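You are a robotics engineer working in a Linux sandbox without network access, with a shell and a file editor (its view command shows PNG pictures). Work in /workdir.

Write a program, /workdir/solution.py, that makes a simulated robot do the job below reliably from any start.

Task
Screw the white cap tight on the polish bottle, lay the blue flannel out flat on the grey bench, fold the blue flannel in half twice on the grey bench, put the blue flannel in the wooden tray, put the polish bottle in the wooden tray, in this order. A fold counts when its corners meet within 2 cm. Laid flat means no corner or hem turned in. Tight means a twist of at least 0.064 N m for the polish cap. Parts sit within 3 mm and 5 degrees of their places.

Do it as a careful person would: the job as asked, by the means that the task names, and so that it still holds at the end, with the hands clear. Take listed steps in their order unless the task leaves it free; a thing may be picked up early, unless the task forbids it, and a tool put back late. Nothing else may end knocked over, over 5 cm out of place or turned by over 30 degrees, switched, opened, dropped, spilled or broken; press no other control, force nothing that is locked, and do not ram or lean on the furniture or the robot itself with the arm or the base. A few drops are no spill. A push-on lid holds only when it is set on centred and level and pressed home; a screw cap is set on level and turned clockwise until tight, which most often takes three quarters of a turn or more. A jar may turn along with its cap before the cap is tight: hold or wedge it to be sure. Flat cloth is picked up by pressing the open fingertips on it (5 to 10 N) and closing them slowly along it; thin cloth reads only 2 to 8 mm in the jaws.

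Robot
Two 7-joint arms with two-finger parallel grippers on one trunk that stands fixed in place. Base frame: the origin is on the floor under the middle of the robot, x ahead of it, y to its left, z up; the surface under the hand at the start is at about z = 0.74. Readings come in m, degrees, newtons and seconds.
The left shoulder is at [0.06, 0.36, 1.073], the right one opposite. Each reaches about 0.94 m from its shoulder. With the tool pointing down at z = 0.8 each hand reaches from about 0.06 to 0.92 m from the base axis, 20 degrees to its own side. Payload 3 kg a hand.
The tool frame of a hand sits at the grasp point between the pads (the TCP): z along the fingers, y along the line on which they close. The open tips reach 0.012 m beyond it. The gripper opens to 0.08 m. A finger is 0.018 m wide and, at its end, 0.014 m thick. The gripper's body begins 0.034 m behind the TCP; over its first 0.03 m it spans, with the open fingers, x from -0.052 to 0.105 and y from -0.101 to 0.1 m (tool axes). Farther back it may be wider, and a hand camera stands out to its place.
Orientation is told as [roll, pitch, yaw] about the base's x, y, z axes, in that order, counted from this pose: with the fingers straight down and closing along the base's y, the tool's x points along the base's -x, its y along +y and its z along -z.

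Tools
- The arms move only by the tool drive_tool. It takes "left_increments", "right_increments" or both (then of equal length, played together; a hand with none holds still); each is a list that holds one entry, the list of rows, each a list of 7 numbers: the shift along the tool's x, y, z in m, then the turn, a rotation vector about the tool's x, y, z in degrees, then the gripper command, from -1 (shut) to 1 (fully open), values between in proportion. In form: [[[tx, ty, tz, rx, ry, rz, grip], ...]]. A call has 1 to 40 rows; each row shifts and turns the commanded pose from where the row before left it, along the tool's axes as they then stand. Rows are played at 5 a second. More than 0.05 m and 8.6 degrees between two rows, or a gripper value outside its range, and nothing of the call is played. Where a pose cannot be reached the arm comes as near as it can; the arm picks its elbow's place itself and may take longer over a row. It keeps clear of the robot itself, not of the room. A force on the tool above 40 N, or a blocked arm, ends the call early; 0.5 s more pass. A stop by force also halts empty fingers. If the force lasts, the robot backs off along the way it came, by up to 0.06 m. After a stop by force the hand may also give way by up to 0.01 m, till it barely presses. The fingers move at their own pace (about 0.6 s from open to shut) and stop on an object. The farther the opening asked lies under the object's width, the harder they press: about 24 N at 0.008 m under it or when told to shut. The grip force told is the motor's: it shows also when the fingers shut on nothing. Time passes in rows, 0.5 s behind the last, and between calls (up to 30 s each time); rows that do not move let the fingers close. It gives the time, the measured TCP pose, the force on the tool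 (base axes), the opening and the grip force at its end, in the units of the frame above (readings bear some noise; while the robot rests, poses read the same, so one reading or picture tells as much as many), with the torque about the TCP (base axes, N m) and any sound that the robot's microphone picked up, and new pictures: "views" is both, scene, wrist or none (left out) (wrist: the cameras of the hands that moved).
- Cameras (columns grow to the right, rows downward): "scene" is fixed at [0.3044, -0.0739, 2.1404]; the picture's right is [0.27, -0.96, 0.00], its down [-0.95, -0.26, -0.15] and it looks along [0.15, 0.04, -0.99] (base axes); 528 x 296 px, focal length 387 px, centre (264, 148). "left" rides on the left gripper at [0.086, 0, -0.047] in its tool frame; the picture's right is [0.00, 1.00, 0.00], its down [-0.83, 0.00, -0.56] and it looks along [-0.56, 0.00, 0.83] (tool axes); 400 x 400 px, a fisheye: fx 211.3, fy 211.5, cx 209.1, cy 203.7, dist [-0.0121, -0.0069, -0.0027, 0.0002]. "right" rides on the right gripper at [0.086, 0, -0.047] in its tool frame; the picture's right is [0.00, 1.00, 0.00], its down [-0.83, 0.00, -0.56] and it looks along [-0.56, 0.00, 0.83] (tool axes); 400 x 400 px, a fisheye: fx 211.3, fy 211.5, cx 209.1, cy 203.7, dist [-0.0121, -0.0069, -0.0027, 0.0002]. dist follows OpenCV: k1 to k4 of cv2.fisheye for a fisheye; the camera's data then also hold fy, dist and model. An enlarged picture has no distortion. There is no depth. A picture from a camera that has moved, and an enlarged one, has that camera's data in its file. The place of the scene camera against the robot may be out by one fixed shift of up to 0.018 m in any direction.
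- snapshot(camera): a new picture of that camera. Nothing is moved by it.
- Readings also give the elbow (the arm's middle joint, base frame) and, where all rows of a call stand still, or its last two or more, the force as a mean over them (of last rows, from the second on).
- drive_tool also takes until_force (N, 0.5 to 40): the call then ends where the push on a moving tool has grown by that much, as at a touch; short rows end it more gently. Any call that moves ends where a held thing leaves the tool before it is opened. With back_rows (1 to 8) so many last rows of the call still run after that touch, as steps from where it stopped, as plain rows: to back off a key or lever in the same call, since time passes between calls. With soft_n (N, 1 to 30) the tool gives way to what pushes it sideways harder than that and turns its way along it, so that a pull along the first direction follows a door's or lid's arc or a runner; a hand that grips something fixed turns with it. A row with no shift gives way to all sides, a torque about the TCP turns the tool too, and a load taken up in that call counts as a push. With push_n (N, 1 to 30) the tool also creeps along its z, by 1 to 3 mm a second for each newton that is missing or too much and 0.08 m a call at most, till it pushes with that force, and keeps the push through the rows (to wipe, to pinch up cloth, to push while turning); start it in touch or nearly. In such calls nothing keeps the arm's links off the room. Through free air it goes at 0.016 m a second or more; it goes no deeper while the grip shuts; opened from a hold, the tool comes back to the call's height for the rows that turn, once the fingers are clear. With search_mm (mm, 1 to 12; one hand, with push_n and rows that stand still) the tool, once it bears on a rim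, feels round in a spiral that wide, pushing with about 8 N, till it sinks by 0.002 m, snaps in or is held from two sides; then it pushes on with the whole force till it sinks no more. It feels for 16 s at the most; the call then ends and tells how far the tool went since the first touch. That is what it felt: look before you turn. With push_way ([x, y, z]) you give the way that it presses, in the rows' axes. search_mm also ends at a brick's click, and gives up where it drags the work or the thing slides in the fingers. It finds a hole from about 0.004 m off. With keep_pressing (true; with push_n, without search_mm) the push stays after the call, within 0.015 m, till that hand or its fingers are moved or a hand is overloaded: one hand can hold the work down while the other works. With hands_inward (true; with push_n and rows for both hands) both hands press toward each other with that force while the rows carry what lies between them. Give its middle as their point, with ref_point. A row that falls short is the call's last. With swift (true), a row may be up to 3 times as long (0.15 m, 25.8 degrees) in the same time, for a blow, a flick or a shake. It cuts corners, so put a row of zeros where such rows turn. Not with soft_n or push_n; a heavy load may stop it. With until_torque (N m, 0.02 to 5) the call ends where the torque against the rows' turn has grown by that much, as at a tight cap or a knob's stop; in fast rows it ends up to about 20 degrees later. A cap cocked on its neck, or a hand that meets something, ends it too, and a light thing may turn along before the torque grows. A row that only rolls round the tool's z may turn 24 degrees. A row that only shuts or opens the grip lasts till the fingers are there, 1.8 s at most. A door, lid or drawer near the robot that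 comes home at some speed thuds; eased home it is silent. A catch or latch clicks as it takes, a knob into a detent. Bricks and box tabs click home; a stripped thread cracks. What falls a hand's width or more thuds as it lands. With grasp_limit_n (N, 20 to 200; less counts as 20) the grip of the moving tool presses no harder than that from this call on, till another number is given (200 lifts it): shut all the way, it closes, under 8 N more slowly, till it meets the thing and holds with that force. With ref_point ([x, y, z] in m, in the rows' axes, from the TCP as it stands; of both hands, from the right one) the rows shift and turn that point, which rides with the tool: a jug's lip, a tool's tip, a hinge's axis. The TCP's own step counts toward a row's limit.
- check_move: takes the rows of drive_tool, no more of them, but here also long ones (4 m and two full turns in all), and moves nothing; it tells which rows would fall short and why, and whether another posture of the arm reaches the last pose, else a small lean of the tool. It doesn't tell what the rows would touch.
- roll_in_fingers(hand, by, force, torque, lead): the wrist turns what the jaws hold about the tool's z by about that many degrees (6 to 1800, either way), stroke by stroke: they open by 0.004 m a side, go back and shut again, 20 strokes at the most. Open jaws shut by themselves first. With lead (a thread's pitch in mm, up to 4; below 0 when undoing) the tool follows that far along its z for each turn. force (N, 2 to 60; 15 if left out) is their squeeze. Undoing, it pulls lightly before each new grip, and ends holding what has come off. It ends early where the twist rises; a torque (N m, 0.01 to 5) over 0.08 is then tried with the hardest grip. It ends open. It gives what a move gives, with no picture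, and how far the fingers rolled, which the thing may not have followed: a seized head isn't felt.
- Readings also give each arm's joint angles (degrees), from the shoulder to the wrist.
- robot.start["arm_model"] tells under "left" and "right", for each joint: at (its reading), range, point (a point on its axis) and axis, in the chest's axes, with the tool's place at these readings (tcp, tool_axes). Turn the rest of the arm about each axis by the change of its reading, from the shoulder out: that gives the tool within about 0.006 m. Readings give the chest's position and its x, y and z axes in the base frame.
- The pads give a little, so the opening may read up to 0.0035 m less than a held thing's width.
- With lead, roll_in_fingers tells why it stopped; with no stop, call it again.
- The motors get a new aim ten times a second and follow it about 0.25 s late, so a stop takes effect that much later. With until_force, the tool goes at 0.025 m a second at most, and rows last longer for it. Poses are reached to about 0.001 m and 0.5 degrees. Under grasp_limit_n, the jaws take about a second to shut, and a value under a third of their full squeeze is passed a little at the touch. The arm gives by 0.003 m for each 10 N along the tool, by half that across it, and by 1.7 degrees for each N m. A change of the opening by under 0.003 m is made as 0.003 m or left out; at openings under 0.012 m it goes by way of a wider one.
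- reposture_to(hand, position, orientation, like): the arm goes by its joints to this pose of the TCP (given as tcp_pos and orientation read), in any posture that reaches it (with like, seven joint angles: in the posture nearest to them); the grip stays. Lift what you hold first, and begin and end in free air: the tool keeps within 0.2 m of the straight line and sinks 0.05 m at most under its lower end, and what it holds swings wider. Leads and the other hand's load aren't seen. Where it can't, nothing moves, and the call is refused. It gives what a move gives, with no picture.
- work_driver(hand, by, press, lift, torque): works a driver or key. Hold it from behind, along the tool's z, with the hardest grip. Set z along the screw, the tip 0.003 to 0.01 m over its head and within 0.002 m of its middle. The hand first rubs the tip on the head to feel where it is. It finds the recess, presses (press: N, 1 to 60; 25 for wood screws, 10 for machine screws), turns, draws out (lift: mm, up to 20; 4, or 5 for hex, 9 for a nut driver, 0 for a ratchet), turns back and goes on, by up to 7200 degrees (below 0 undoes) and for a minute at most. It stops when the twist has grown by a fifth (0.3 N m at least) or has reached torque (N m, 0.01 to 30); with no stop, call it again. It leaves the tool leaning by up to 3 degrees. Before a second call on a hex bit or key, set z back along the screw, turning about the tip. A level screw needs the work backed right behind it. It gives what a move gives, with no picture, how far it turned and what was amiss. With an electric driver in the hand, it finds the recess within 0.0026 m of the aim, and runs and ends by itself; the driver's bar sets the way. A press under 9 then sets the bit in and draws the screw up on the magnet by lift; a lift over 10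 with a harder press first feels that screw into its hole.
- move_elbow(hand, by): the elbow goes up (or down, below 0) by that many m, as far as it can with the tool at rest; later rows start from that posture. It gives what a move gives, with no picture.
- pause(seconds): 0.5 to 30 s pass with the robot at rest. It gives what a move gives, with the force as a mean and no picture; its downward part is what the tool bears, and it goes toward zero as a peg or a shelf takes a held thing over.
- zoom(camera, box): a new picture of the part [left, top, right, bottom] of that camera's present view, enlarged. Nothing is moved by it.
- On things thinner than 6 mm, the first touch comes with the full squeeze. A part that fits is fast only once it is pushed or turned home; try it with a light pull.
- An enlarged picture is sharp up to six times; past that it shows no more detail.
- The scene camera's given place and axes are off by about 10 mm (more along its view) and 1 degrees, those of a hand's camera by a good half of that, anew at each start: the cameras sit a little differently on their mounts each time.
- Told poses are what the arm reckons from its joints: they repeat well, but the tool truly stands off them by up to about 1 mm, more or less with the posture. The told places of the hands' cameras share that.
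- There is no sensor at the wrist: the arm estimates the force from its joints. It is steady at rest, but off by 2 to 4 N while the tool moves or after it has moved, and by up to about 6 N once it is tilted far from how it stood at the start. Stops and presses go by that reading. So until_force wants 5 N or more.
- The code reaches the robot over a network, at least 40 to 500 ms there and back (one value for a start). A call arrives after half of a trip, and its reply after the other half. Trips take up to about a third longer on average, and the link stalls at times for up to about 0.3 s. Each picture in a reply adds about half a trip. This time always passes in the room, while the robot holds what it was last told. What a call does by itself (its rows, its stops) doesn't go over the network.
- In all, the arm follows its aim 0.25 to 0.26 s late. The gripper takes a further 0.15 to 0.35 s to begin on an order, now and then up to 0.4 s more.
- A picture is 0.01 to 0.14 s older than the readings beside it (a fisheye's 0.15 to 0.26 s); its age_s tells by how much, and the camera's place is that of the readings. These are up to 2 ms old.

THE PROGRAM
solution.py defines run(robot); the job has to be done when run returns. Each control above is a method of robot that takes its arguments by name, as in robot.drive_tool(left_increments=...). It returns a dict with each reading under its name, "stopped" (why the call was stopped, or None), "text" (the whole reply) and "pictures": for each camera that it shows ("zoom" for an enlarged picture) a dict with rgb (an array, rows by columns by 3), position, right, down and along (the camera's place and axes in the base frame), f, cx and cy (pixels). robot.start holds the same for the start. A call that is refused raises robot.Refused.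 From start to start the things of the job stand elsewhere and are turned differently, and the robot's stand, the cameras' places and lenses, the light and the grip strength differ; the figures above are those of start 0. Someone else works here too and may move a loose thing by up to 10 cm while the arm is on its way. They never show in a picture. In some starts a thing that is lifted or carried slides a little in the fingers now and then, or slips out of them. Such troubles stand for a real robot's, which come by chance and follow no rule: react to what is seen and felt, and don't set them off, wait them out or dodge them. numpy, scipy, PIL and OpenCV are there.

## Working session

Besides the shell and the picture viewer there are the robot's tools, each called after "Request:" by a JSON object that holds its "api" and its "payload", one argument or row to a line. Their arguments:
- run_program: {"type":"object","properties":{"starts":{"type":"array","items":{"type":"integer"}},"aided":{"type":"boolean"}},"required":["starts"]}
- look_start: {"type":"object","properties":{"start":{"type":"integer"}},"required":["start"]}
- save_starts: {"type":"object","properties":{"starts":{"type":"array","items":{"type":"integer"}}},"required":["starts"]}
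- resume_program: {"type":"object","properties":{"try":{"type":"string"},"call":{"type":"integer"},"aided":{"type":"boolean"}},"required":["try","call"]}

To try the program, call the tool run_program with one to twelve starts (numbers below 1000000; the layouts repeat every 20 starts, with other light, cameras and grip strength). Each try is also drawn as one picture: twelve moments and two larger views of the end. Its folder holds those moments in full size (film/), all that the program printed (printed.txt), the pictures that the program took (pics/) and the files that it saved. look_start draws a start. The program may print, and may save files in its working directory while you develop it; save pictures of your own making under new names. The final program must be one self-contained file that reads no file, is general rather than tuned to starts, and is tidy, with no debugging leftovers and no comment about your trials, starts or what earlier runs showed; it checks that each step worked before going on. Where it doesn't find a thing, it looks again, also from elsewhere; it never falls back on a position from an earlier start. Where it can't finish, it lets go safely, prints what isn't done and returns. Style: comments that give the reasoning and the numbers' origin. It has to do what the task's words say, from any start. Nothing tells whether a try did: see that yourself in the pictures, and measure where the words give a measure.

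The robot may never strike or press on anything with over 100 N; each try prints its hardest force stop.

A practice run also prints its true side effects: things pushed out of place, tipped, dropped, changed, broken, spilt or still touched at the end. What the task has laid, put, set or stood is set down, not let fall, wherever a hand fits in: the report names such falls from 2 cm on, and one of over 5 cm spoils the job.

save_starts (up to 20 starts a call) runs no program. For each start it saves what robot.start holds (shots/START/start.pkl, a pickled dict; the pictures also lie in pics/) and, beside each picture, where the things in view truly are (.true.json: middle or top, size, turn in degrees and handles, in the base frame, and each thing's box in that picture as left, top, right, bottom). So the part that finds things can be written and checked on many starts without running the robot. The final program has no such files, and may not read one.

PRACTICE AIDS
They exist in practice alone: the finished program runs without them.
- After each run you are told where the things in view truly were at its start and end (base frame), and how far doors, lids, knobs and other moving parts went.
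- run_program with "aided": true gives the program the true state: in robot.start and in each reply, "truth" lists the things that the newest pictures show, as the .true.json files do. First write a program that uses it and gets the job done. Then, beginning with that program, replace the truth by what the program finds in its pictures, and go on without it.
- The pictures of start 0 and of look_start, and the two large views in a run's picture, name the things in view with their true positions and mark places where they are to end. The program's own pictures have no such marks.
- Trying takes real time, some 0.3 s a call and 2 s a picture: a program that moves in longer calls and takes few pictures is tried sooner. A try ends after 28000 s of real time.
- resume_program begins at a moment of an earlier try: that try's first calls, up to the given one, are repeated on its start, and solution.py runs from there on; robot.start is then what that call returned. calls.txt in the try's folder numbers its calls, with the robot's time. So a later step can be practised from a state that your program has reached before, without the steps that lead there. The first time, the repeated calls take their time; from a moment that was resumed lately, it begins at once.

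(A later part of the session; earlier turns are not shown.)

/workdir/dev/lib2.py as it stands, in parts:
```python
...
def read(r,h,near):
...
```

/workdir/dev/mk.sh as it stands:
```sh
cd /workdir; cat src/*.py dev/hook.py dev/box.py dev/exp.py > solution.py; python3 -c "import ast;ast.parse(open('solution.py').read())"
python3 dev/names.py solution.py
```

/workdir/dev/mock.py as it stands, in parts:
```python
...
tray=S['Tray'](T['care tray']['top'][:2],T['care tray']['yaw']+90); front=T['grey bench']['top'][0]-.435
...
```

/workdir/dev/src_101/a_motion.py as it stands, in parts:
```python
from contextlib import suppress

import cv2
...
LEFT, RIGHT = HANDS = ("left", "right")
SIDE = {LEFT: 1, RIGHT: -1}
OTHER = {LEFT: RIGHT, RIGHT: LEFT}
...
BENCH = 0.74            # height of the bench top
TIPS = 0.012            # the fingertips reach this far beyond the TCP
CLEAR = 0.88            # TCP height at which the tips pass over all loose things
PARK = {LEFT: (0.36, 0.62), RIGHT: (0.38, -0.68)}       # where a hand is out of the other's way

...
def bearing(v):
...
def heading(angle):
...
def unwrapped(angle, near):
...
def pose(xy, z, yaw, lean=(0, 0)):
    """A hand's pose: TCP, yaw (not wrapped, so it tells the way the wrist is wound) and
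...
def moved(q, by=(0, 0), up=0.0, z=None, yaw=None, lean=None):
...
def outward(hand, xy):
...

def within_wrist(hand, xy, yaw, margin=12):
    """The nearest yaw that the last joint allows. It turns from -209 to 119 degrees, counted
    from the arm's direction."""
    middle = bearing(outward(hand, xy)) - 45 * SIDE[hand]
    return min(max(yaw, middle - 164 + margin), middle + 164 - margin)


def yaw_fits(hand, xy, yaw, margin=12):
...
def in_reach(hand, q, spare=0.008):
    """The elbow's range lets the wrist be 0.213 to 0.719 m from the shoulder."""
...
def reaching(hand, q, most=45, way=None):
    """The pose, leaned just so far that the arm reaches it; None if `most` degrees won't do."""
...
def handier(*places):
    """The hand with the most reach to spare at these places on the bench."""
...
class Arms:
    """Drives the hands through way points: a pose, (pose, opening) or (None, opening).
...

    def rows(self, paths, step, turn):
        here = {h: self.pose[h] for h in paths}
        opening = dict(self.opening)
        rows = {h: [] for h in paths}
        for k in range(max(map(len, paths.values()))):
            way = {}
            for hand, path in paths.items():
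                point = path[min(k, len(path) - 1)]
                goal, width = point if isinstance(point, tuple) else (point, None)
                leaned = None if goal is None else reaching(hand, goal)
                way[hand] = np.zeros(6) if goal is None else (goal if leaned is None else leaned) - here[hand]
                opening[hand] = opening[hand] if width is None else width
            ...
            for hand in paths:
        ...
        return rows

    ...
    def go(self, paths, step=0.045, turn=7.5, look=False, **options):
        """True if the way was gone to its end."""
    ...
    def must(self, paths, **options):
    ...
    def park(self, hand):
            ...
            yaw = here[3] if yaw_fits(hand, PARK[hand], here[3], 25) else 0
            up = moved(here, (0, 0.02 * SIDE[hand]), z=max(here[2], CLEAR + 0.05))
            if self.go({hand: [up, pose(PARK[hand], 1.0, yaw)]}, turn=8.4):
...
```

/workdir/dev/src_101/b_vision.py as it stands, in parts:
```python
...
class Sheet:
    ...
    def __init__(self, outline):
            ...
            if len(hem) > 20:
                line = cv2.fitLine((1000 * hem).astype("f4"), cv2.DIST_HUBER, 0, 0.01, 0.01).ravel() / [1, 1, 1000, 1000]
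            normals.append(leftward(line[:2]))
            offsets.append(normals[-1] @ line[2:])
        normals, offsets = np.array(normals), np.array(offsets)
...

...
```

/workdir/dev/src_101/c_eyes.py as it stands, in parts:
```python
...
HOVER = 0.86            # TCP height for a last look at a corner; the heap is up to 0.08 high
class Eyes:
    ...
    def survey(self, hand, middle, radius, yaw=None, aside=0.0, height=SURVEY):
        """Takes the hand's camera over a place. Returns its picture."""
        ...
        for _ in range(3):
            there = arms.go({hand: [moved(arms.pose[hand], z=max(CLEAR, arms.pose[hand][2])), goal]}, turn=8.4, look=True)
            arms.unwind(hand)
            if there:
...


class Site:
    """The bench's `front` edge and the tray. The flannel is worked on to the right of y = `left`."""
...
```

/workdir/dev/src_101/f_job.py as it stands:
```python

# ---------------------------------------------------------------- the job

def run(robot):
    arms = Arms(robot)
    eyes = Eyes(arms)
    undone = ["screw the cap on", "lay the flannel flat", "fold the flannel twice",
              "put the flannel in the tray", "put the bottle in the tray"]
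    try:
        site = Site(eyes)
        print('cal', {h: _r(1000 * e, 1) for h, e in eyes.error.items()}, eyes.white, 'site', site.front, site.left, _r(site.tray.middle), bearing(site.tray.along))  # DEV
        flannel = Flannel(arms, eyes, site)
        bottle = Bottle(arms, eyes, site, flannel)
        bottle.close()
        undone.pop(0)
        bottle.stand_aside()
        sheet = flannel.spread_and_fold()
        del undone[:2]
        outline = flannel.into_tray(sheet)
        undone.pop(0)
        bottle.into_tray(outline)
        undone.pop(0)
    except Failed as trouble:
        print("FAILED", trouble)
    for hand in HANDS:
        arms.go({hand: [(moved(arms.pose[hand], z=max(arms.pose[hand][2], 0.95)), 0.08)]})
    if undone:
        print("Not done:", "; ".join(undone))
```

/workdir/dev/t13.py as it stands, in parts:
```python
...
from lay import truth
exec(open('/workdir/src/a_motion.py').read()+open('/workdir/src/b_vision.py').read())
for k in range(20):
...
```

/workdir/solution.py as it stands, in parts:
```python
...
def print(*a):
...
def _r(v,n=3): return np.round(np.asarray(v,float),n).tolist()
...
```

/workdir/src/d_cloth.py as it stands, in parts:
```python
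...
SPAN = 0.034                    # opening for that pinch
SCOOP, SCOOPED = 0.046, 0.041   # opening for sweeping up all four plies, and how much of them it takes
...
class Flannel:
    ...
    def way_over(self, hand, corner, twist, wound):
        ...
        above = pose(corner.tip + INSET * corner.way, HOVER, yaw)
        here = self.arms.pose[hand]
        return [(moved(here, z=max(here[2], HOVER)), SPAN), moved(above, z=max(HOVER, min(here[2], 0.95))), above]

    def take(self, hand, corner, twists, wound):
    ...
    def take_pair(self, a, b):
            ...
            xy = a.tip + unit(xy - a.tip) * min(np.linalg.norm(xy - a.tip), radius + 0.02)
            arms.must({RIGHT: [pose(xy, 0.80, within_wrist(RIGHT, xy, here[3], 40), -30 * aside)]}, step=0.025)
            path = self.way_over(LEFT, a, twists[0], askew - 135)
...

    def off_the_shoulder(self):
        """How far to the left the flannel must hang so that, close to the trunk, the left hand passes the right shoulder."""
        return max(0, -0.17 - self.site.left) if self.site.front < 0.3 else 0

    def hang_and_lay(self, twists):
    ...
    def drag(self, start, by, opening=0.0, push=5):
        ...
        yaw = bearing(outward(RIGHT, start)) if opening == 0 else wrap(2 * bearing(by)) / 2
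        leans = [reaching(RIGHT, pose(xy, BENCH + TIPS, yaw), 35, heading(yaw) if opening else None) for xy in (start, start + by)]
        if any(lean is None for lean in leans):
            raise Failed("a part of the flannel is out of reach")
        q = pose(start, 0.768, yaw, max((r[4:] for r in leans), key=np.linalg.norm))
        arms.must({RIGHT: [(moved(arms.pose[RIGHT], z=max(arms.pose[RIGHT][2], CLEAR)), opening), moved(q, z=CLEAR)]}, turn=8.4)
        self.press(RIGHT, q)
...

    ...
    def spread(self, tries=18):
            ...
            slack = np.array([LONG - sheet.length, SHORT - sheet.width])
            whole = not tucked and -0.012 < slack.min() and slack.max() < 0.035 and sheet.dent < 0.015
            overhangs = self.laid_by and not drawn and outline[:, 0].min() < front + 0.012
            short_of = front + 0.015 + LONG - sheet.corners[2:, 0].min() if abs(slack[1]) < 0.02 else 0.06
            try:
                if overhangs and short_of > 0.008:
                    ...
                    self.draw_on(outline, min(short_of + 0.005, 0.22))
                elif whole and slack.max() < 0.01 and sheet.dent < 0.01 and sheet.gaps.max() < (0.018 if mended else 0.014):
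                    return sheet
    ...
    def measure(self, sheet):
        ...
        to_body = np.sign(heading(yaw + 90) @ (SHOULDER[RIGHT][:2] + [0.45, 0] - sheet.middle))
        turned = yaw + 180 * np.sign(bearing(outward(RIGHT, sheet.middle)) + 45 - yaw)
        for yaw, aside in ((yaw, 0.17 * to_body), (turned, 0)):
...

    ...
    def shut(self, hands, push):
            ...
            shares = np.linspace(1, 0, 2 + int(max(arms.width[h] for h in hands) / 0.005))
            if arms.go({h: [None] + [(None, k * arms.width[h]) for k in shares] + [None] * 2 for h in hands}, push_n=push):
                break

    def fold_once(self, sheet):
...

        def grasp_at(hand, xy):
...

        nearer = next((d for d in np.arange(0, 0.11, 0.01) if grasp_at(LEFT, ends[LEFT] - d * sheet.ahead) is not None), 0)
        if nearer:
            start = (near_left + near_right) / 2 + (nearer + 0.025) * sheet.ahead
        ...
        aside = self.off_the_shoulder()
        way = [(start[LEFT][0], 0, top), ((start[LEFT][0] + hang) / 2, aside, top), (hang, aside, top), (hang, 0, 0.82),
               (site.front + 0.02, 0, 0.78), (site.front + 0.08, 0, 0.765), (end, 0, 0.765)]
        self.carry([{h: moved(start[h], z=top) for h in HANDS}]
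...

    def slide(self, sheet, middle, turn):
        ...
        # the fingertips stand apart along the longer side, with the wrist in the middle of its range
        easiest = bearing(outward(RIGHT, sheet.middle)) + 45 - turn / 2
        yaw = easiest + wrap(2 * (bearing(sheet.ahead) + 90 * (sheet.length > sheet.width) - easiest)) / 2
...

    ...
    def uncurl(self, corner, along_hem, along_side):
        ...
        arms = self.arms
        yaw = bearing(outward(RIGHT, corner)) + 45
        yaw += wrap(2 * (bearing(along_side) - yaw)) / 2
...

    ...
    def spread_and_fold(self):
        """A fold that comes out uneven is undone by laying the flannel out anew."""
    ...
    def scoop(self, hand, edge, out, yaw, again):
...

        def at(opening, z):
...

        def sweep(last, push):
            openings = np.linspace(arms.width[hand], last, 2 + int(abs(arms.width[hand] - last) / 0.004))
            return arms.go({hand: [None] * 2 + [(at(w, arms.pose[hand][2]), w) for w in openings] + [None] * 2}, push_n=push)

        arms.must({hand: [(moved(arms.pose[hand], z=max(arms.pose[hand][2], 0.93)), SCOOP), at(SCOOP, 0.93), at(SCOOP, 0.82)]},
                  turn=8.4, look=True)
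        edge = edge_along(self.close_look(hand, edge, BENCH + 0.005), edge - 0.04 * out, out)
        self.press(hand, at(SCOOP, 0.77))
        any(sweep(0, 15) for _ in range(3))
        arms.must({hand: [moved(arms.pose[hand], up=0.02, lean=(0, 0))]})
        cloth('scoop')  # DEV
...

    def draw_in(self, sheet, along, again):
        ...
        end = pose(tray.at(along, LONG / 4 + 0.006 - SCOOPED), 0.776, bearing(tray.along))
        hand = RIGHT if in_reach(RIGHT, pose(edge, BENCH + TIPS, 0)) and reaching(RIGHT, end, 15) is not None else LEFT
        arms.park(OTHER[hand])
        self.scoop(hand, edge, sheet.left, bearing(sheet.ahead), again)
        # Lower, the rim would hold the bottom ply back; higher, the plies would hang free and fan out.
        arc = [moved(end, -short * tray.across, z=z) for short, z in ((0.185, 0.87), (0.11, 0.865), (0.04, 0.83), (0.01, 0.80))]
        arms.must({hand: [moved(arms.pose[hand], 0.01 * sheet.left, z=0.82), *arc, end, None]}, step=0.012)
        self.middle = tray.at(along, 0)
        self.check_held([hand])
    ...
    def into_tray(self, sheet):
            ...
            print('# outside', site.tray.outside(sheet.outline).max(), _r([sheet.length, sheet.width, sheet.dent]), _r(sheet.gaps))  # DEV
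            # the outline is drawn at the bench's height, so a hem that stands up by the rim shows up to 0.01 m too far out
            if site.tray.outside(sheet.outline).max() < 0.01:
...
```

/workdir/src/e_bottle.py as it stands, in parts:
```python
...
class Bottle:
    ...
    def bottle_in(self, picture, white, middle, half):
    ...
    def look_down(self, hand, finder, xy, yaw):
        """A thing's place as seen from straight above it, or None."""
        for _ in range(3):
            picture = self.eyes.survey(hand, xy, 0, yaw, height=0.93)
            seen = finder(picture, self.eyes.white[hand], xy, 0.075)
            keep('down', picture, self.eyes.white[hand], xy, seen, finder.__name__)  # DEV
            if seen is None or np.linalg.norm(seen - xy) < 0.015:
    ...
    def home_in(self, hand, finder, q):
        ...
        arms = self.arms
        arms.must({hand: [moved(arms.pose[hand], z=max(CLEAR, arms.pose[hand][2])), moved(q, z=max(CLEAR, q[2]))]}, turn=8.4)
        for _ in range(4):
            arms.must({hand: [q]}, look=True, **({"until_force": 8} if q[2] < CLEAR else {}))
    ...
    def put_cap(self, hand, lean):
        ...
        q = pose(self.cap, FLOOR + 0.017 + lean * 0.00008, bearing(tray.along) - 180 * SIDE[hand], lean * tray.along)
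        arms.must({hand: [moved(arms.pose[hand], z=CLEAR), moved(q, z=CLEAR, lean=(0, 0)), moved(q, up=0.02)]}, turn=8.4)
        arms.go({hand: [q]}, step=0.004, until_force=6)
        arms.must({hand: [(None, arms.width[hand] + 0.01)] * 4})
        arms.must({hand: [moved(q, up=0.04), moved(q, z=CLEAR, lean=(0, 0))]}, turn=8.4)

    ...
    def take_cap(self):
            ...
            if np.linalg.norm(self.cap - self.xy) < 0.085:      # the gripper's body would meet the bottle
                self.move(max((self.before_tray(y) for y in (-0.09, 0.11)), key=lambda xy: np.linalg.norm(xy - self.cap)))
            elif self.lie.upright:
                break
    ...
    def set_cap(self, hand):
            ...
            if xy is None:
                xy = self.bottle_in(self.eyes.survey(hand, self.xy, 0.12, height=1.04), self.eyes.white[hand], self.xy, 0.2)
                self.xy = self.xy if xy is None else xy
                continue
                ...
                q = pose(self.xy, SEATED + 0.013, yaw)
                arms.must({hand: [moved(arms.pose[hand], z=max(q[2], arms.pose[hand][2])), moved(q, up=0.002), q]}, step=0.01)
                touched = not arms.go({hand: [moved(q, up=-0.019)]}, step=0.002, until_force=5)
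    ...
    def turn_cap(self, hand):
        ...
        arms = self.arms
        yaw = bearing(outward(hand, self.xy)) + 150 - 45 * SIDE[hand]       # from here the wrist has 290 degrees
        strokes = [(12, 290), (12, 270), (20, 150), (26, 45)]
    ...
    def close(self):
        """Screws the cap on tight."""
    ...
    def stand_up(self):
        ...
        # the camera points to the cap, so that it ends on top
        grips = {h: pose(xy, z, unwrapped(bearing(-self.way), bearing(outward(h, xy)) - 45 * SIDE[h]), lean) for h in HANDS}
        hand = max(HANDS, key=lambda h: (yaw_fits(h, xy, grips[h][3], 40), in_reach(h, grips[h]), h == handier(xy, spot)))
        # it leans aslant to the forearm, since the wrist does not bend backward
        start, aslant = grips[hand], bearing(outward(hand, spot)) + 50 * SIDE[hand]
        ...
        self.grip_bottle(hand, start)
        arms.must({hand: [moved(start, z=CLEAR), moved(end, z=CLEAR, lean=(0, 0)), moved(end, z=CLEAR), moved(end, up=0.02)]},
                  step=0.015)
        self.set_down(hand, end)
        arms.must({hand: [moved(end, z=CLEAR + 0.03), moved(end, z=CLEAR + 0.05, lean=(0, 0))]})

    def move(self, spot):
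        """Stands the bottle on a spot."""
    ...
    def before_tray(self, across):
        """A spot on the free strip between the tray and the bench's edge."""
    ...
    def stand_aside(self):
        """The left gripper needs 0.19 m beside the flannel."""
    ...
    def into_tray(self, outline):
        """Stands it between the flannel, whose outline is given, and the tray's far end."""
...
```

```bash
cd /workdir; python3 - <<'E'
def sub(f,a,b,n=1):
    s=open(f).read(); assert s.count(a)==n,(f,a,s.count(a)); open(f,'w').write(s.replace(a,b))
f='src/b_vision.py'
sub(f,'''                line = cv2.fitLine((1000 * hem).astype("f4"), cv2.DIST_HUBER, 0, 0.01, 0.01).ravel() / [1, 1, 1000, 1000]
''','''                line = cv2.fitLine((1000 * hem).astype("f4"), cv2.DIST_HUBER, 0, 0.01, 0.01).ravel()
                line = line / [1, 1, 1000, 1000]        # the robust fit counts in millimetres
''')
f='src/c_eyes.py'
sub(f,'''            there = arms.go({hand: [moved(arms.pose[hand], z=max(CLEAR, arms.pose[hand][2])), goal]}, turn=8.4, look=True)
''','''            there = arms.go({hand: [arms.raised(hand), goal]}, turn=QUICK, look=True)
''')
f='src/a_motion.py'
sub(f,'''    def rows(self, paths''','''    def raised(self, hand, z=CLEAR):
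        """The hand's present pose, at this height or above."""
        return moved(self.pose[hand], z=max(z, self.pose[hand][2]))

    def rows(self, paths''')
sub(f,'''PARK = {''','''QUICK = 8.4             # degrees a row, just under the controller's limit
PARK = {''')
sub(f,'up = moved(here, (0, 0.02 * SIDE[hand]), z=max(here[2], CLEAR + 0.05))','up = moved(self.raised(hand, CLEAR + 0.05), (0, 0.02 * SIDE[hand]))')
sub(f,'''from contextlib import suppress
''','''"""Caps the polish bottle, lays the flannel flat, folds it twice, and puts both in the tray.

All is found with the hands' cameras, whose pictures are redrawn as plans of the bench. The flannel is
flattened and first folded by hanging it from both hands and drawing it on over the bench's front edge.
Each step is checked by sight or touch, and is done again if it has not worked.

Lengths are in metres and angles in degrees. The things' sizes and colours are measured ones.
"""
from contextlib import suppress
''')
f='src/d_cloth.py'
sub(f,'''            arms.must({RIGHT: [pose(xy, 0.80, within_wrist''','''            arms.must({RIGHT: [pose(xy, 0.80, within_wrist''')
sub(f,'''        """How far to the left the flannel must hang so that, close to the trunk, the left hand passes the right shoulder."""
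''','''        """How far to the left the flannel must hang so that, close to the trunk, the left hand
        passes the right shoulder."""
''')
sub(f,'''        leans = [reaching(RIGHT, pose(xy, BENCH + TIPS, yaw), 35, heading(yaw) if opening else None) for xy in (start, start + by)]
''','''        leans = [reaching(RIGHT, pose(xy, BENCH + TIPS, yaw), 35, heading(yaw) if opening else None)
                 for xy in (start, start + by)]
''')
sub(f,'(moved(arms.pose[RIGHT], z=max(arms.pose[RIGHT][2], CLEAR)), ','(arms.raised(RIGHT), ',2)
sub(f,'''            whole = not tucked and -0.012 < slack.min() and slack.max() < 0.035 and sheet.dent < 0.015
''','''            whole = not tucked and -0.012 < slack.min() and slack.max() < 0.035 and sheet.dent < 0.015
            # pinching leaves a corner up to 0.012 m short of its place; a wrinkle shortens a side by more than 0.01
            flat = whole and max(slack.max(), sheet.dent) < 0.01 and sheet.gaps.max() < (0.018 if mended else 0.014)
''')
sub(f,'elif whole and slack.max() < 0.01 and sheet.dent < 0.01 and sheet.gaps.max() < (0.018 if mended else 0.014):','elif flat:')
sub(f,'''            if arms.go({h: [None] + [(None, k * arms.width[h]) for k in shares] + [None] * 2 for h in hands}, push_n=push):
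''','''            paths = {h: [None] + [(None, k * arms.width[h]) for k in shares] + [None] * 2 for h in hands}
            if arms.go(paths, push_n=push):
''')
sub(f,'''        nearer = next((d for d in np.arange(0, 0.11, 0.01) if grasp_at(LEFT, ends[LEFT] - d * sheet.ahead) is not None), 0)
''','''        # a flannel that lies too far for the left hand is first slid nearer
        nearer = next((d for d in np.arange(0, 0.11, 0.01)
                       if grasp_at(LEFT, ends[LEFT] - d * sheet.ahead) is not None), 0)
''')
sub(f,'''        way = [(start[LEFT][0], 0, top), ((start[LEFT][0] + hang) / 2, aside, top), (hang, aside, top), (hang, 0, 0.82),
               (site.front''','''        way = [(start[LEFT][0], 0, top), ((start[LEFT][0] + hang) / 2, aside, top), (hang, aside, top),
               (hang, 0, 0.82), (site.front''')
sub(f,'''            return arms.go({hand: [None] * 2 + [(at(w, arms.pose[hand][2]), w) for w in openings] + [None] * 2}, push_n=push)
''','''            path = [(at(w, arms.pose[hand][2]), w) for w in openings]
            return arms.go({hand: [None] * 2 + path + [None] * 2}, push_n=push)
''')
sub(f,'''        arms.must({hand: [(moved(arms.pose[hand], z=max(arms.pose[hand][2], 0.93)), SCOOP), at(SCOOP, 0.93), at(SCOOP, 0.82)]},
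                  turn=8.4, look=True)
''','''        arms.must({hand: [(arms.raised(hand, 0.93), SCOOP), at(SCOOP, 0.93), at(SCOOP, 0.82)]}, turn=QUICK, look=True)
''')
sub(f,'''        any(sweep(0, 15) for _ in range(3))
''','''        for _ in range(3):
            if sweep(0, 15):
                break
''')
sub(f,'''        hand = RIGHT if in_reach(RIGHT, pose(edge, BENCH + TIPS, 0)) and reaching(RIGHT, end, 15) is not None else LEFT
''','''        reached = in_reach(RIGHT, pose(edge, BENCH + TIPS, 0)) and reaching(RIGHT, end, 15) is not None
        hand = RIGHT if reached else LEFT
''')
sub(f,'''        arc = [moved(end, -short * tray.across, z=z) for short, z in ((0.185, 0.87), (0.11, 0.865), (0.04, 0.83), (0.01, 0.80))]
''','''        arc = [moved(end, -short * tray.across, z=z)
               for short, z in ((0.185, 0.87), (0.11, 0.865), (0.04, 0.83), (0.01, 0.80))]
''')
sub(f,'''# the outline is drawn at the bench's height, so a hem that stands up by the rim shows up to 0.01 m too far out''','''# drawn at the bench's height, a hem that stands up by the rim shows up to 0.01 m too far out''')
sub(f,'''        here = self.arms.pose[hand]
        return [(moved(here, z=max(here[2], HOVER)), SPAN), moved(above, z=max(HOVER, min(here[2], 0.95))), above]
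''','''        up = self.arms.raised(hand, HOVER)
        return [(up, SPAN), moved(above, z=min(up[2], 0.95)), above]
''')
f='src/e_bottle.py'
sub(f,'''        arms.must({hand: [moved(arms.pose[hand], z=max(CLEAR, arms.pose[hand][2])), moved(q, z=max(CLEAR, q[2]))]}, turn=8.4)
''','''        arms.must({hand: [arms.raised(hand), moved(q, z=max(CLEAR, q[2]))]}, turn=QUICK)
''')
sub(f,'''        arms.must({hand: [moved(arms.pose[hand], z=CLEAR), moved(q, z=CLEAR, lean=(0, 0)), moved(q, up=0.02)]}, turn=8.4)
''','''        over = moved(q, z=CLEAR, lean=(0, 0))
        arms.must({hand: [moved(arms.pose[hand], z=CLEAR), over, moved(q, up=0.02)]}, turn=QUICK)
''')
sub(f,'arms.must({hand: [moved(q, up=0.04), moved(q, z=CLEAR, lean=(0, 0))]}, turn=8.4)','arms.must({hand: [moved(q, up=0.04), over]}, turn=QUICK)')
sub(f,'''                self.move(max((self.before_tray(y) for y in (-0.09, 0.11)), key=lambda xy: np.linalg.norm(xy - self.cap)))
''','''                self.move(max(map(self.before_tray, (-0.09, 0.11)), key=lambda xy: np.linalg.norm(xy - self.cap)))
''')
sub(f,'''                xy = self.bottle_in(self.eyes.survey(hand, self.xy, 0.12, height=1.04), self.eyes.white[hand], self.xy, 0.2)
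''','''                picture = self.eyes.survey(hand, self.xy, 0.12, height=1.04)
                xy = self.bottle_in(picture, self.eyes.white[hand], self.xy, 0.2)
''')
sub(f,'''[moved(arms.pose[hand], z=max(q[2], arms.pose[hand][2])), moved(q, up=0.002), q]''','''[arms.raised(hand, q[2]), moved(q, up=0.002), q]''')
sub(f,'''        grips = {h: pose(xy, z, unwrapped(bearing(-self.way), bearing(outward(h, xy)) - 45 * SIDE[h]), lean) for h in HANDS}
        hand = max(HANDS, key=lambda h: (yaw_fits(h, xy, grips[h][3], 40), in_reach(h, grips[h]), h == handier(xy, spot)))
''','''        grips = {h: pose(xy, z, unwrapped(bearing(-self.way), middle_yaw(h, xy)), lean) for h in HANDS}
        first = handier(xy, spot)
        hand = max((first, OTHER[first]), key=lambda h: (yaw_fits(h, xy, grips[h][3], 40), in_reach(h, grips[h])))
''')
sub(f,'''        arms.must({hand: [moved(start, z=CLEAR), moved(end, z=CLEAR, lean=(0, 0)), moved(end, z=CLEAR), moved(end, up=0.02)]},
                  step=0.015)
''','''        over = moved(end, z=CLEAR)
        arms.must({hand: [moved(start, z=CLEAR), moved(over, lean=(0, 0)), over, moved(end, up=0.02)]}, step=0.015)
''')
sub(f,'[moved(end, z=CLEAR + 0.03), moved(end, z=CLEAR + 0.05, lean=(0, 0))]','[moved(over, up=0.03), moved(over, up=0.05, lean=(0, 0))]')
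sub(f,'yaw = bearing(outward(hand, self.xy)) + 150 - 45 * SIDE[hand]       #','yaw = middle_yaw(hand, self.xy) + 150       #')
f='src/a_motion.py'
sub(f,'''def within_wrist(hand, xy, yaw, margin=12):
    """The nearest yaw that the last joint allows. It turns from -209 to 119 degrees, counted
    from the arm's direction."""
    middle = bearing(outward(hand, xy)) - 45 * SIDE[hand]
''','''def middle_yaw(hand, xy):
    """The last joint turns from -209 to 119 degrees, counted from the arm's direction."""
    return bearing(outward(hand, xy)) - 45 * SIDE[hand]


def within_wrist(hand, xy, yaw, margin=12):
    """The nearest yaw that the last joint allows."""
    middle = middle_yaw(hand, xy)
''')
f='src/d_cloth.py'
sub(f,'np.sign(bearing(outward(RIGHT, sheet.middle)) + 45 - yaw)','np.sign(middle_yaw(RIGHT, sheet.middle) - yaw)')
sub(f,'bearing(outward(RIGHT, sheet.middle)) + 45 - turn / 2','middle_yaw(RIGHT, sheet.middle) - turn / 2')
sub(f,'bearing(outward(RIGHT, corner)) + 45','middle_yaw(RIGHT, corner)')
import glob
for f in glob.glob('src/*.py'):
    s=open(f).read().replace('turn=8.4','turn=QUICK'); open(f,'w').write(s)
open('src/f_job.py','w').write('''

# ---------------------------------------------------------------- the job

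def run(robot):
    arms = Arms(robot)
    eyes = Eyes(arms)
    undone = ["screw the cap on", "lay the flannel flat", "fold the flannel twice",
              "put the flannel in the tray", "put the bottle in the tray"]
    try:
        site = Site(eyes)
        print('cal', {h: _r(1000 * e, 1) for h, e in eyes.error.items()}, eyes.white, 'site', site.front, site.left, _r(site.tray.middle), bearing(site.tray.along))  # DEV
        flannel = Flannel(arms, eyes, site)
        bottle = Bottle(arms, eyes, site, flannel)
        bottle.close()
        del undone[0]
        bottle.stand_aside()
        sheet = flannel.spread_and_fold()
        del undone[:2]
        outline = flannel.into_tray(sheet)
        del undone[0]
        bottle.into_tray(outline)
        print("Done.")
    except (Failed, robot.Refused) as trouble:
        print(f"Stopped: {trouble}. Not done: {'; '.join(undone)}.")
    # every step sets down what it holds before it gives up, so the hands are empty here
    for hand in HANDS:
        with suppress(Blocked):
            arms.go({hand: [arms.raised(hand, 0.95), (None, 0.08)]})
''')
E
cat > dev/final.sh <<'E'
cd /workdir; cat src/*.py | grep -v '# DEV$' > solution.py; python3 -c "import ast;ast.parse(open('solution.py').read())"; python3 dev/names.py solution.py x; awk 'length>120{print FNR": "length}' solution.py
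E
sh dev/final.sh; wc solution.py; grep -n "print(\|keep(\|cloth(\|things(" solution.py; cat dev/mock.py | head -70
```

```text
unused run
 1841 11986 96446 solution.py
1130:                print("Setback:", trouble)
1323:                print("Setback:", trouble)
1348:                print("Setback:", trouble)
1422:                print("Setback:", trouble)
1720:                print("Setback:", trouble)
1792:                print("Setback:", trouble)
1835:        print("Done.")
1837:        print(f"Stopped: {trouble}. Not done: {'; '.join(undone)}.")
# kinematic stand-in for smoke tests: python3 dev/mock.py START
import sys,os,pickle,numpy as np,cv2
sys.path.insert(0,'/workdir/dev'); from lay import truth
from scipy.spatial.transform import Rotation as Rot
START=int(sys.argv[1]); d=f'/tmp/mock/start{START}'; os.makedirs(d,exist_ok=True); os.chdir(d)
S={}; exec(compile(open('/workdir/solution.py').read(),'solution.py','exec'),S)
T=truth(START%20); st=pickle.load(open(f'/workdir/shots/{START%20}/start.pkl','rb'))
W=dict(cloth=np.array(T['blue flannel']['own_corners'])[[3,0,2],:2],bottle=np.array(T['polish bottle']['centre'][:2]),cap=np.array([*T['polish cap']['centre'][:2],.757]) if 'polish cap' in T else np.array([.44,.05,.757]),capped=False,turned=0)
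tray=S['Tray'](T['care tray']['top'][:2],T['care tray']['yaw']+90); front=T['grey bench']['top'][0]-.435
def rect(c,yaw,l,w): u=S['heading'](yaw); v=S['leftward'](u); return np.array([c-u*l/2+v*w/2,c-u*l/2-v*w/2,c+u*l/2-v*w/2,c+u*l/2+v*w/2])
def render(p,n):
    px=np.stack(np.meshgrid(np.arange(n),np.arange(n)),-1); q=(px-[p['cx'],p['cy']])/p['f']
    if p.get('model'): r=np.linalg.norm(q,axis=-1,keepdims=True)+1e-9; v=np.dstack([q/r*np.sin(r),np.cos(r)])
    else: v=np.dstack([q,np.ones((n,n))])
    v=v@np.array([p['right'],p['down'],p['along']]); at=lambda z:p['position'][:2]+v[...,:2]*((z-p['position'][2])/np.minimum(v[...,2:],-1e-3))
    im=np.full((n,n,3),120,'u1'); im[at(.74)[...,0]<front]=(50,40,35); im[tray.outside(at(.765))<0]=(85,55,42)
    xy=at(.742); C=W['cloth']; sd=np.array([(xy-a)@S['leftward'](b-a) for a,b in zip(C,np.roll(C,-1,0))]); im[((sd>0).all(0)|(sd<0).all(0))&(xy[...,0]>front)]=(50,85,130)
    im[np.linalg.norm(at(W['cap'][2])-W['cap'][:2],axis=-1)<.0125]=215
    for z in np.arange(.74,.826,.004): im[np.linalg.norm(at(z)-W['bottle'],axis=-1)<.021]=(95,45,12)
    im[np.linalg.norm(at(.845)-W['bottle'],axis=-1)<.011]=(95,45,12)
    im[np.linalg.norm(at(.848 if W['capped'] else .8455)-W['bottle'],axis=-1)<(.0125 if W['capped'] else .0082)]=215
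    return im
class Robot:
    class Refused(Exception): pass
    def __init__(s):
        s.t=0; s.p={h:np.array(st[h+'_tcp_pos']) for h in S['HANDS']}; s.R={h:np.diag([-1.,1,-1]) for h in s.p}; s.w={h:.08 for h in s.p}; s.yaw={h:0. for h in s.p}; s.held={h:None for h in s.p}
        s.start=dict(st,**s.reply([])); s.start['pictures']=st['pictures']
    def cam(s,h):
        R=s.R[h]; return dict(position=s.p[h]+R@[.086,0,-.047],right=R@[0,1,0],down=R@[-.829,0,-.559],along=R@[-.559,0,.829],f=211.,fy=211.,cx=205.,cy=203.,dist=[0,0,0,0],model='fisheye')
    def reply(s,views,stopped=None,text=''):
        r=dict(time_s=s.t,stopped=stopped,text=text,pictures={})
        for h in s.p:
            r[h+'_tcp_pos']=s.p[h].copy(); r[h+'_orientation']=Rot.from_matrix(s.R[h]@np.diag([-1.,1,-1])).as_euler('xyz',degrees=True); r[h+'_width']=max(s.w[h],{'cap':.024,'bottle':.041,None:.007}[s.held[h]])
            r[h+'_grasp_force']=0; r[h+'_contact_force']=[0,0,0]; r[h+'_ft_torque']=[0,0,0]
            j=S['SIDE'][h]*(s.yaw[h]-S['bearing'](S['outward'](h,s.p[h]))); r[h+'_joint angles']=[0]*6+[j]
            if not -209<j<119: print('JOINT7',h,round(j),sys._getframe(5).f_code.co_name)
            if h in views: c=s.cam(h); r['pictures'][h]=dict(c,rgb=render(c,400))
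        C=W['cloth'] if len(W['cloth'])==4 else W['cloth'][[0,1,2,2]]
        r['truth']=[v for k,v in T.items() if k!='blue flannel']+[dict(T['blue flannel'],own_corners=np.c_[C,[.741]*4].tolist())]
        return r
    def drive_tool(s,views=None,**k):
        hs=[h for h in s.p if h+'_increments' in k]; stop=None
        for h in hs:
            rows=k[h+'_increments'][0]; assert 0<len(rows)<=40; s.t+=.2*len(rows)/len(hs)+.5
            for r in rows:
                r=np.array(r); assert np.linalg.norm(r[:3])<=.05 and abs(r[6])<=1+1e-9 and (np.linalg.norm(r[3:6])<=8.6 or (np.linalg.norm(np.r_[r[:3]*100,r[3:5]])<1e-3 and abs(r[5])<=24)),r
                s.p[h]=s.p[h]+s.R[h]@r[:3]; s.R[h]=s.R[h]@Rot.from_rotvec(r[3:6],degrees=True).as_matrix(); s.yaw[h]-=r[5]; w0=s.w[h]; s.w[h]=(r[6]+1)*.04
                onb=np.linalg.norm(s.p[h][:2]-W['bottle'])<.008; floor=.752
                if s.w[h]<.02<w0 and not s.held[h]:
                    if onb and s.p[h][2]<.83: s.held[h]='bottle'
                    elif np.linalg.norm(s.p[h]-W['cap'])<.012: s.held[h]='cap'
                if s.held[h]=='cap' and s.w[h]>.026 and not W['capped']: W['cap'][2]=.757+.005*(tray.outside(W['cap'][:2])<0)
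                if s.w[h]>{'cap':.026,'bottle':.043,None:0}[s.held[h]]: s.held[h]=None
                if s.held[h]=='bottle': W['bottle']=s.p[h][:2].copy(); floor=.819+.005*(tray.outside(W['bottle'])<0)
                if s.held[h]=='cap' and not W['capped']:
                    W['cap']=s.p[h]+[0,0,.002]
                    if onb and s.p[h][2]<.852: W['capped']=True
                if W['capped']: W['cap']=np.append(W['bottle'],.848)
                if onb and s.held[h]=='cap': floor=.8505 if W['turned']<200 else .8475; W['turned']+=r[5]
                elif onb and s.w[h]<.01 and not s.held[h]: floor=.861
                if s.p[h][2]<floor and (k.get('until_force') or k.get('push_n')):
                    s.p[h][2]=floor
                    if k.get('until_force'): stop='the push grew'; break
        return s.reply(hs if views else [],stop)
    def check_move(s,**k): return dict(text='ok')
    def snapshot(s,camera): return s.reply([camera]) if camera!='scene' else dict(s.reply([]),pictures=st['pictures'])
    def pause(s,seconds): return s.reply([])
    def zoom(s,camera,box):
        c=s.cam(camera); q=(np.array([box[0]+box[2],box[1]+box[3]])/2-[c['cx'],c['cy']])/211; r=np.linalg.norm(q)+1e-9
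        a=np.append(q/r*np.sin(r),np.cos(r))@np.array([c['right'],c['down'],c['along']]); rt=S['unit'](np.cross(c['down'],a))
```

```bash
cd /workdir && ls && ls dev | head -100 && wc -l solution.py && cat dev/mock.py
```

```text
dev
pics
runs
shots
solution.py
src
start0
acc.py
ba.py
box.py
cal.py
cl.py
cor.py
end.py
ends.py
exp.py
exp029.py
exp030.py
exp034.py
exp040.py
exp043.py
exp044.py
exp048.py
exp078.py
exp081.py
exp082.py
exp086.py
exp087.py
exp088.py
exp095.py
exp_cap.py
exp_fold_conv.py
exp_full.py
exp_mid1.py
f2.py
face.py
film.py
final.sh
flat9.py
fr.py
fs.py
fs2.py
fs3.py
hook.py
keeps.py
lay.py
lib0.py
lib1.py
lib2.py
lk.py
looks.pkl
looks.py
looks_all.py
m.png
m2.png
mar.py
mar2.py
mk.sh
mock.py
mont.py
names.py
ov.py
ov0.png
ov1.png
pair.py
par.py
pm.py
sh.py
sides.py
site0.py
src.py
src_031
src_033
src_034
src_040
src_053
src_060
src_061
src_076
src_080
src_085
src_087
src_094
src_095
src_101
st.py
t1.py
t10.py
t11.py
t12.py
t13.py
t14.py
t15.py
t2.py
t20.py
t21.py
t22.py
t23.py
t24.py
t25.py
t26.py
t3.py
t4.py
t5.py
t6.py
t7.py
t8.py
1841 solution.py
# kinematic stand-in for smoke tests: python3 dev/mock.py START
import sys,os,pickle,numpy as np,cv2
sys.path.insert(0,'/workdir/dev'); from lay import truth
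from scipy.spatial.transform import Rotation as Rot
START=int(sys.argv[1]); d=f'/tmp/mock/start{START}'; os.makedirs(d,exist_ok=True); os.chdir(d)
S={}; exec(compile(open('/workdir/solution.py').read(),'solution.py','exec'),S)
T=truth(START%20); st=pickle.load(open(f'/workdir/shots/{START%20}/start.pkl','rb'))
W=dict(cloth=np.array(T['blue flannel']['own_corners'])[[3,0,2],:2],bottle=np.array(T['polish bottle']['centre'][:2]),cap=np.array([*T['polish cap']['centre'][:2],.757]) if 'polish cap' in T else np.array([.44,.05,.757]),capped=False,turned=0)
tray=S['Tray'](T['care tray']['top'][:2],T['care tray']['yaw']+90); front=T['grey bench']['top'][0]-.435
def rect(c,yaw,l,w): u=S['heading'](yaw); v=S['leftward'](u); return np.array([c-u*l/2+v*w/2,c-u*l/2-v*w/2,c+u*l/2-v*w/2,c+u*l/2+v*w/2])
def render(p,n):
    px=np.stack(np.meshgrid(np.arange(n),np.arange(n)),-1); q=(px-[p['cx'],p['cy']])/p['f']
    if p.get('model'): r=np.linalg.norm(q,axis=-1,keepdims=True)+1e-9; v=np.dstack([q/r*np.sin(r),np.cos(r)])
    else: v=np.dstack([q,np.ones((n,n))])
    v=v@np.array([p['right'],p['down'],p['along']]); at=lambda z:p['position'][:2]+v[...,:2]*((z-p['position'][2])/np.minimum(v[...,2:],-1e-3))
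    im=np.full((n,n,3),120,'u1'); im[at(.74)[...,0]<front]=(50,40,35); im[tray.outside(at(.765))<0]=(85,55,42)
    xy=at(.742); C=W['cloth']; sd=np.array([(xy-a)@S['leftward'](b-a) for a,b in zip(C,np.roll(C,-1,0))]); im[((sd>0).all(0)|(sd<0).all(0))&(xy[...,0]>front)]=(50,85,130)
    im[np.linalg.norm(at(W['cap'][2])-W['cap'][:2],axis=-1)<.0125]=215
    for z in np.arange(.74,.826,.004): im[np.linalg.norm(at(z)-W['bottle'],axis=-1)<.021]=(95,45,12)
    im[np.linalg.norm(at(.845)-W['bottle'],axis=-1)<.011]=(95,45,12)
    im[np.linalg.norm(at(.848 if W['capped'] else .8455)-W['bottle'],axis=-1)<(.0125 if W['capped'] else .0082)]=215
    return im
class Robot:
    class Refused(Exception): pass
    def __init__(s):
        s.t=0; s.p={h:np.array(st[h+'_tcp_pos']) for h in S['HANDS']}; s.R={h:np.diag([-1.,1,-1]) for h in s.p}; s.w={h:.08 for h in s.p}; s.yaw={h:0. for h in s.p}; s.held={h:None for h in s.p}
        s.start=dict(st,**s.reply([])); s.start['pictures']=st['pictures']
    def cam(s,h):
        R=s.R[h]; return dict(position=s.p[h]+R@[.086,0,-.047],right=R@[0,1,0],down=R@[-.829,0,-.559],along=R@[-.559,0,.829],f=211.,fy=211.,cx=205.,cy=203.,dist=[0,0,0,0],model='fisheye')
    def reply(s,views,stopped=None,text=''):
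        r=dict(time_s=s.t,stopped=stopped,text=text,pictures={})
        for h in s.p:
            r[h+'_tcp_pos']=s.p[h].copy(); r[h+'_orientation']=Rot.from_matrix(s.R[h]@np.diag([-1.,1,-1])).as_euler('xyz',degrees=True); r[h+'_width']=max(s.w[h],{'cap':.024,'bottle':.041,None:.007}[s.held[h]])
            r[h+'_grasp_force']=0; r[h+'_contact_force']=[0,0,0]; r[h+'_ft_torque']=[0,0,0]
            j=S['SIDE'][h]*(s.yaw[h]-S['bearing'](S['outward'](h,s.p[h]))); r[h+'_joint angles']=[0]*6+[j]
            if not -209<j<119: print('JOINT7',h,round(j),sys._getframe(5).f_code.co_name)
            if h in views: c=s.cam(h); r['pictures'][h]=dict(c,rgb=render(c,400))
        C=W['cloth'] if len(W['cloth'])==4 else W['cloth'][[0,1,2,2]]
        r['truth']=[v for k,v in T.items() if k!='blue flannel']+[dict(T['blue flannel'],own_corners=np.c_[C,[.741]*4].tolist())]
        return r
    def drive_tool(s,views=None,**k):
        hs=[h for h in s.p if h+'_increments' in k]; stop=None
        for h in hs:
            rows=k[h+'_increments'][0]; assert 0<len(rows)<=40; s.t+=.2*len(rows)/len(hs)+.5
            for r in rows:
                r=np.array(r); assert np.linalg.norm(r[:3])<=.05 and abs(r[6])<=1+1e-9 and (np.linalg.norm(r[3:6])<=8.6 or (np.linalg.norm(np.r_[r[:3]*100,r[3:5]])<1e-3 and abs(r[5])<=24)),r
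                s.p[h]=s.p[h]+s.R[h]@r[:3]; s.R[h]=s.R[h]@Rot.from_rotvec(r[3:6],degrees=True).as_matrix(); s.yaw[h]-=r[5]; w0=s.w[h]; s.w[h]=(r[6]+1)*.04
                onb=np.linalg.norm(s.p[h][:2]-W['bottle'])<.008; floor=.752
                if s.w[h]<.02<w0 and not s.held[h]:
                    if onb and s.p[h][2]<.83: s.held[h]='bottle'
                    elif np.linalg.norm(s.p[h]-W['cap'])<.012: s.held[h]='cap'
                if s.held[h]=='cap' and s.w[h]>.026 and not W['capped']: W['cap'][2]=.757+.005*(tray.outside(W['cap'][:2])<0)
                if s.w[h]>{'cap':.026,'bottle':.043,None:0}[s.held[h]]: s.held[h]=None
                if s.held[h]=='bottle': W['bottle']=s.p[h][:2].copy(); floor=.819+.005*(tray.outside(W['bottle'])<0)
                if s.held[h]=='cap' and not W['capped']:
                    W['cap']=s.p[h]+[0,0,.002]
                    if onb and s.p[h][2]<.852: W['capped']=True
                if W['capped']: W['cap']=np.append(W['bottle'],.848)
                if onb and s.held[h]=='cap': floor=.8505 if W['turned']<200 else .8475; W['turned']+=r[5]
                elif onb and s.w[h]<.01 and not s.held[h]: floor=.861
                if s.p[h][2]<floor and (k.get('until_force') or k.get('push_n')):
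                    s.p[h][2]=floor
                    if k.get('until_force'): stop='the push grew'; break
        return s.reply(hs if views else [],stop)
    def check_move(s,**k): return dict(text='ok')
    def snapshot(s,camera): return s.reply([camera]) if camera!='scene' else dict(s.reply([]),pictures=st['pictures'])
    def pause(s,seconds): return s.reply([])
    def zoom(s,camera,box):
        c=s.cam(camera); q=(np.array([box[0]+box[2],box[1]+box[3]])/2-[c['cx'],c['cy']])/211; r=np.linalg.norm(q)+1e-9
        a=np.append(q/r*np.sin(r),np.cos(r))@np.array([c['right'],c['down'],c['along']]); rt=S['unit'](np.cross(c['down'],a))
        z=dict(position=c['position'],along=a,right=rt,down=np.cross(a,rt),cx=250.,cy=250.,f=250/np.tan((box[2]-box[0])/2/211)); return dict(s.reply([]),pictures={'zoom':dict(z,rgb=render(z,500))})
F=S['Flannel']; R=Robot()
def after(name,fn):
    old=getattr(F,name)
    def new(self,*a,**k): r=old(self,*a,**k); fn(self,*a); return r
    setattr(F,name,new)
after('bring_near',lambda f,c,o:W.update(cloth=W['cloth']+R.p['right'][:2]-c.tip))
after('hang_and_lay',lambda f,a:W.update(cloth=rect((R.p['left']+R.p['right'])[:2]/2-[.196,0],0,.389,.311)))
after('draw_on',lambda f,s,by:W.update(cloth=W['cloth']+[by,0]))
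after('fold_once',lambda f,*a:W.update(cloth=rect(f.middle,0,.196,.311)))
after('fold_again',lambda f,*a:W.update(cloth=rect(f.middle,0,.196,.157)))
after('drag',lambda f,st,by,*a:W.update(cloth=W['cloth']+by*(sys._getframe(2).f_code.co_name!='draw_on')))
after('slide',lambda f,s,m,t:W.update(cloth=rect(m,t+S['bearing'](s.ahead),s.length,s.width)))
after('draw_in',lambda f,*a:W.update(cloth=rect(tray.at(-.04,0),S['bearing'](tray.along),.196,.157)))
if os.environ.get('BOX'): W['cloth']=rect(np.array([0.51,-0.30]),0,.314,.196) if os.environ['BOX']=='1' else np.array([[.304,-.189],[.288,-.503],[.679,-.527],[.693,-.222]])
if os.environ.get('BOX')=='3': W['cloth']=rect(np.array([0.386,-0.155]),0,.196,.314)
S['run'](R); print(START,'t=%.0f'%R.t)
if os.path.exists('log.txt'): print(*[l[:150] for l in open('log.txt').read().split('\n') if l.startswith(tuple(sys.argv[2:]) or ('FAILED','Not'))],sep='\n')
```

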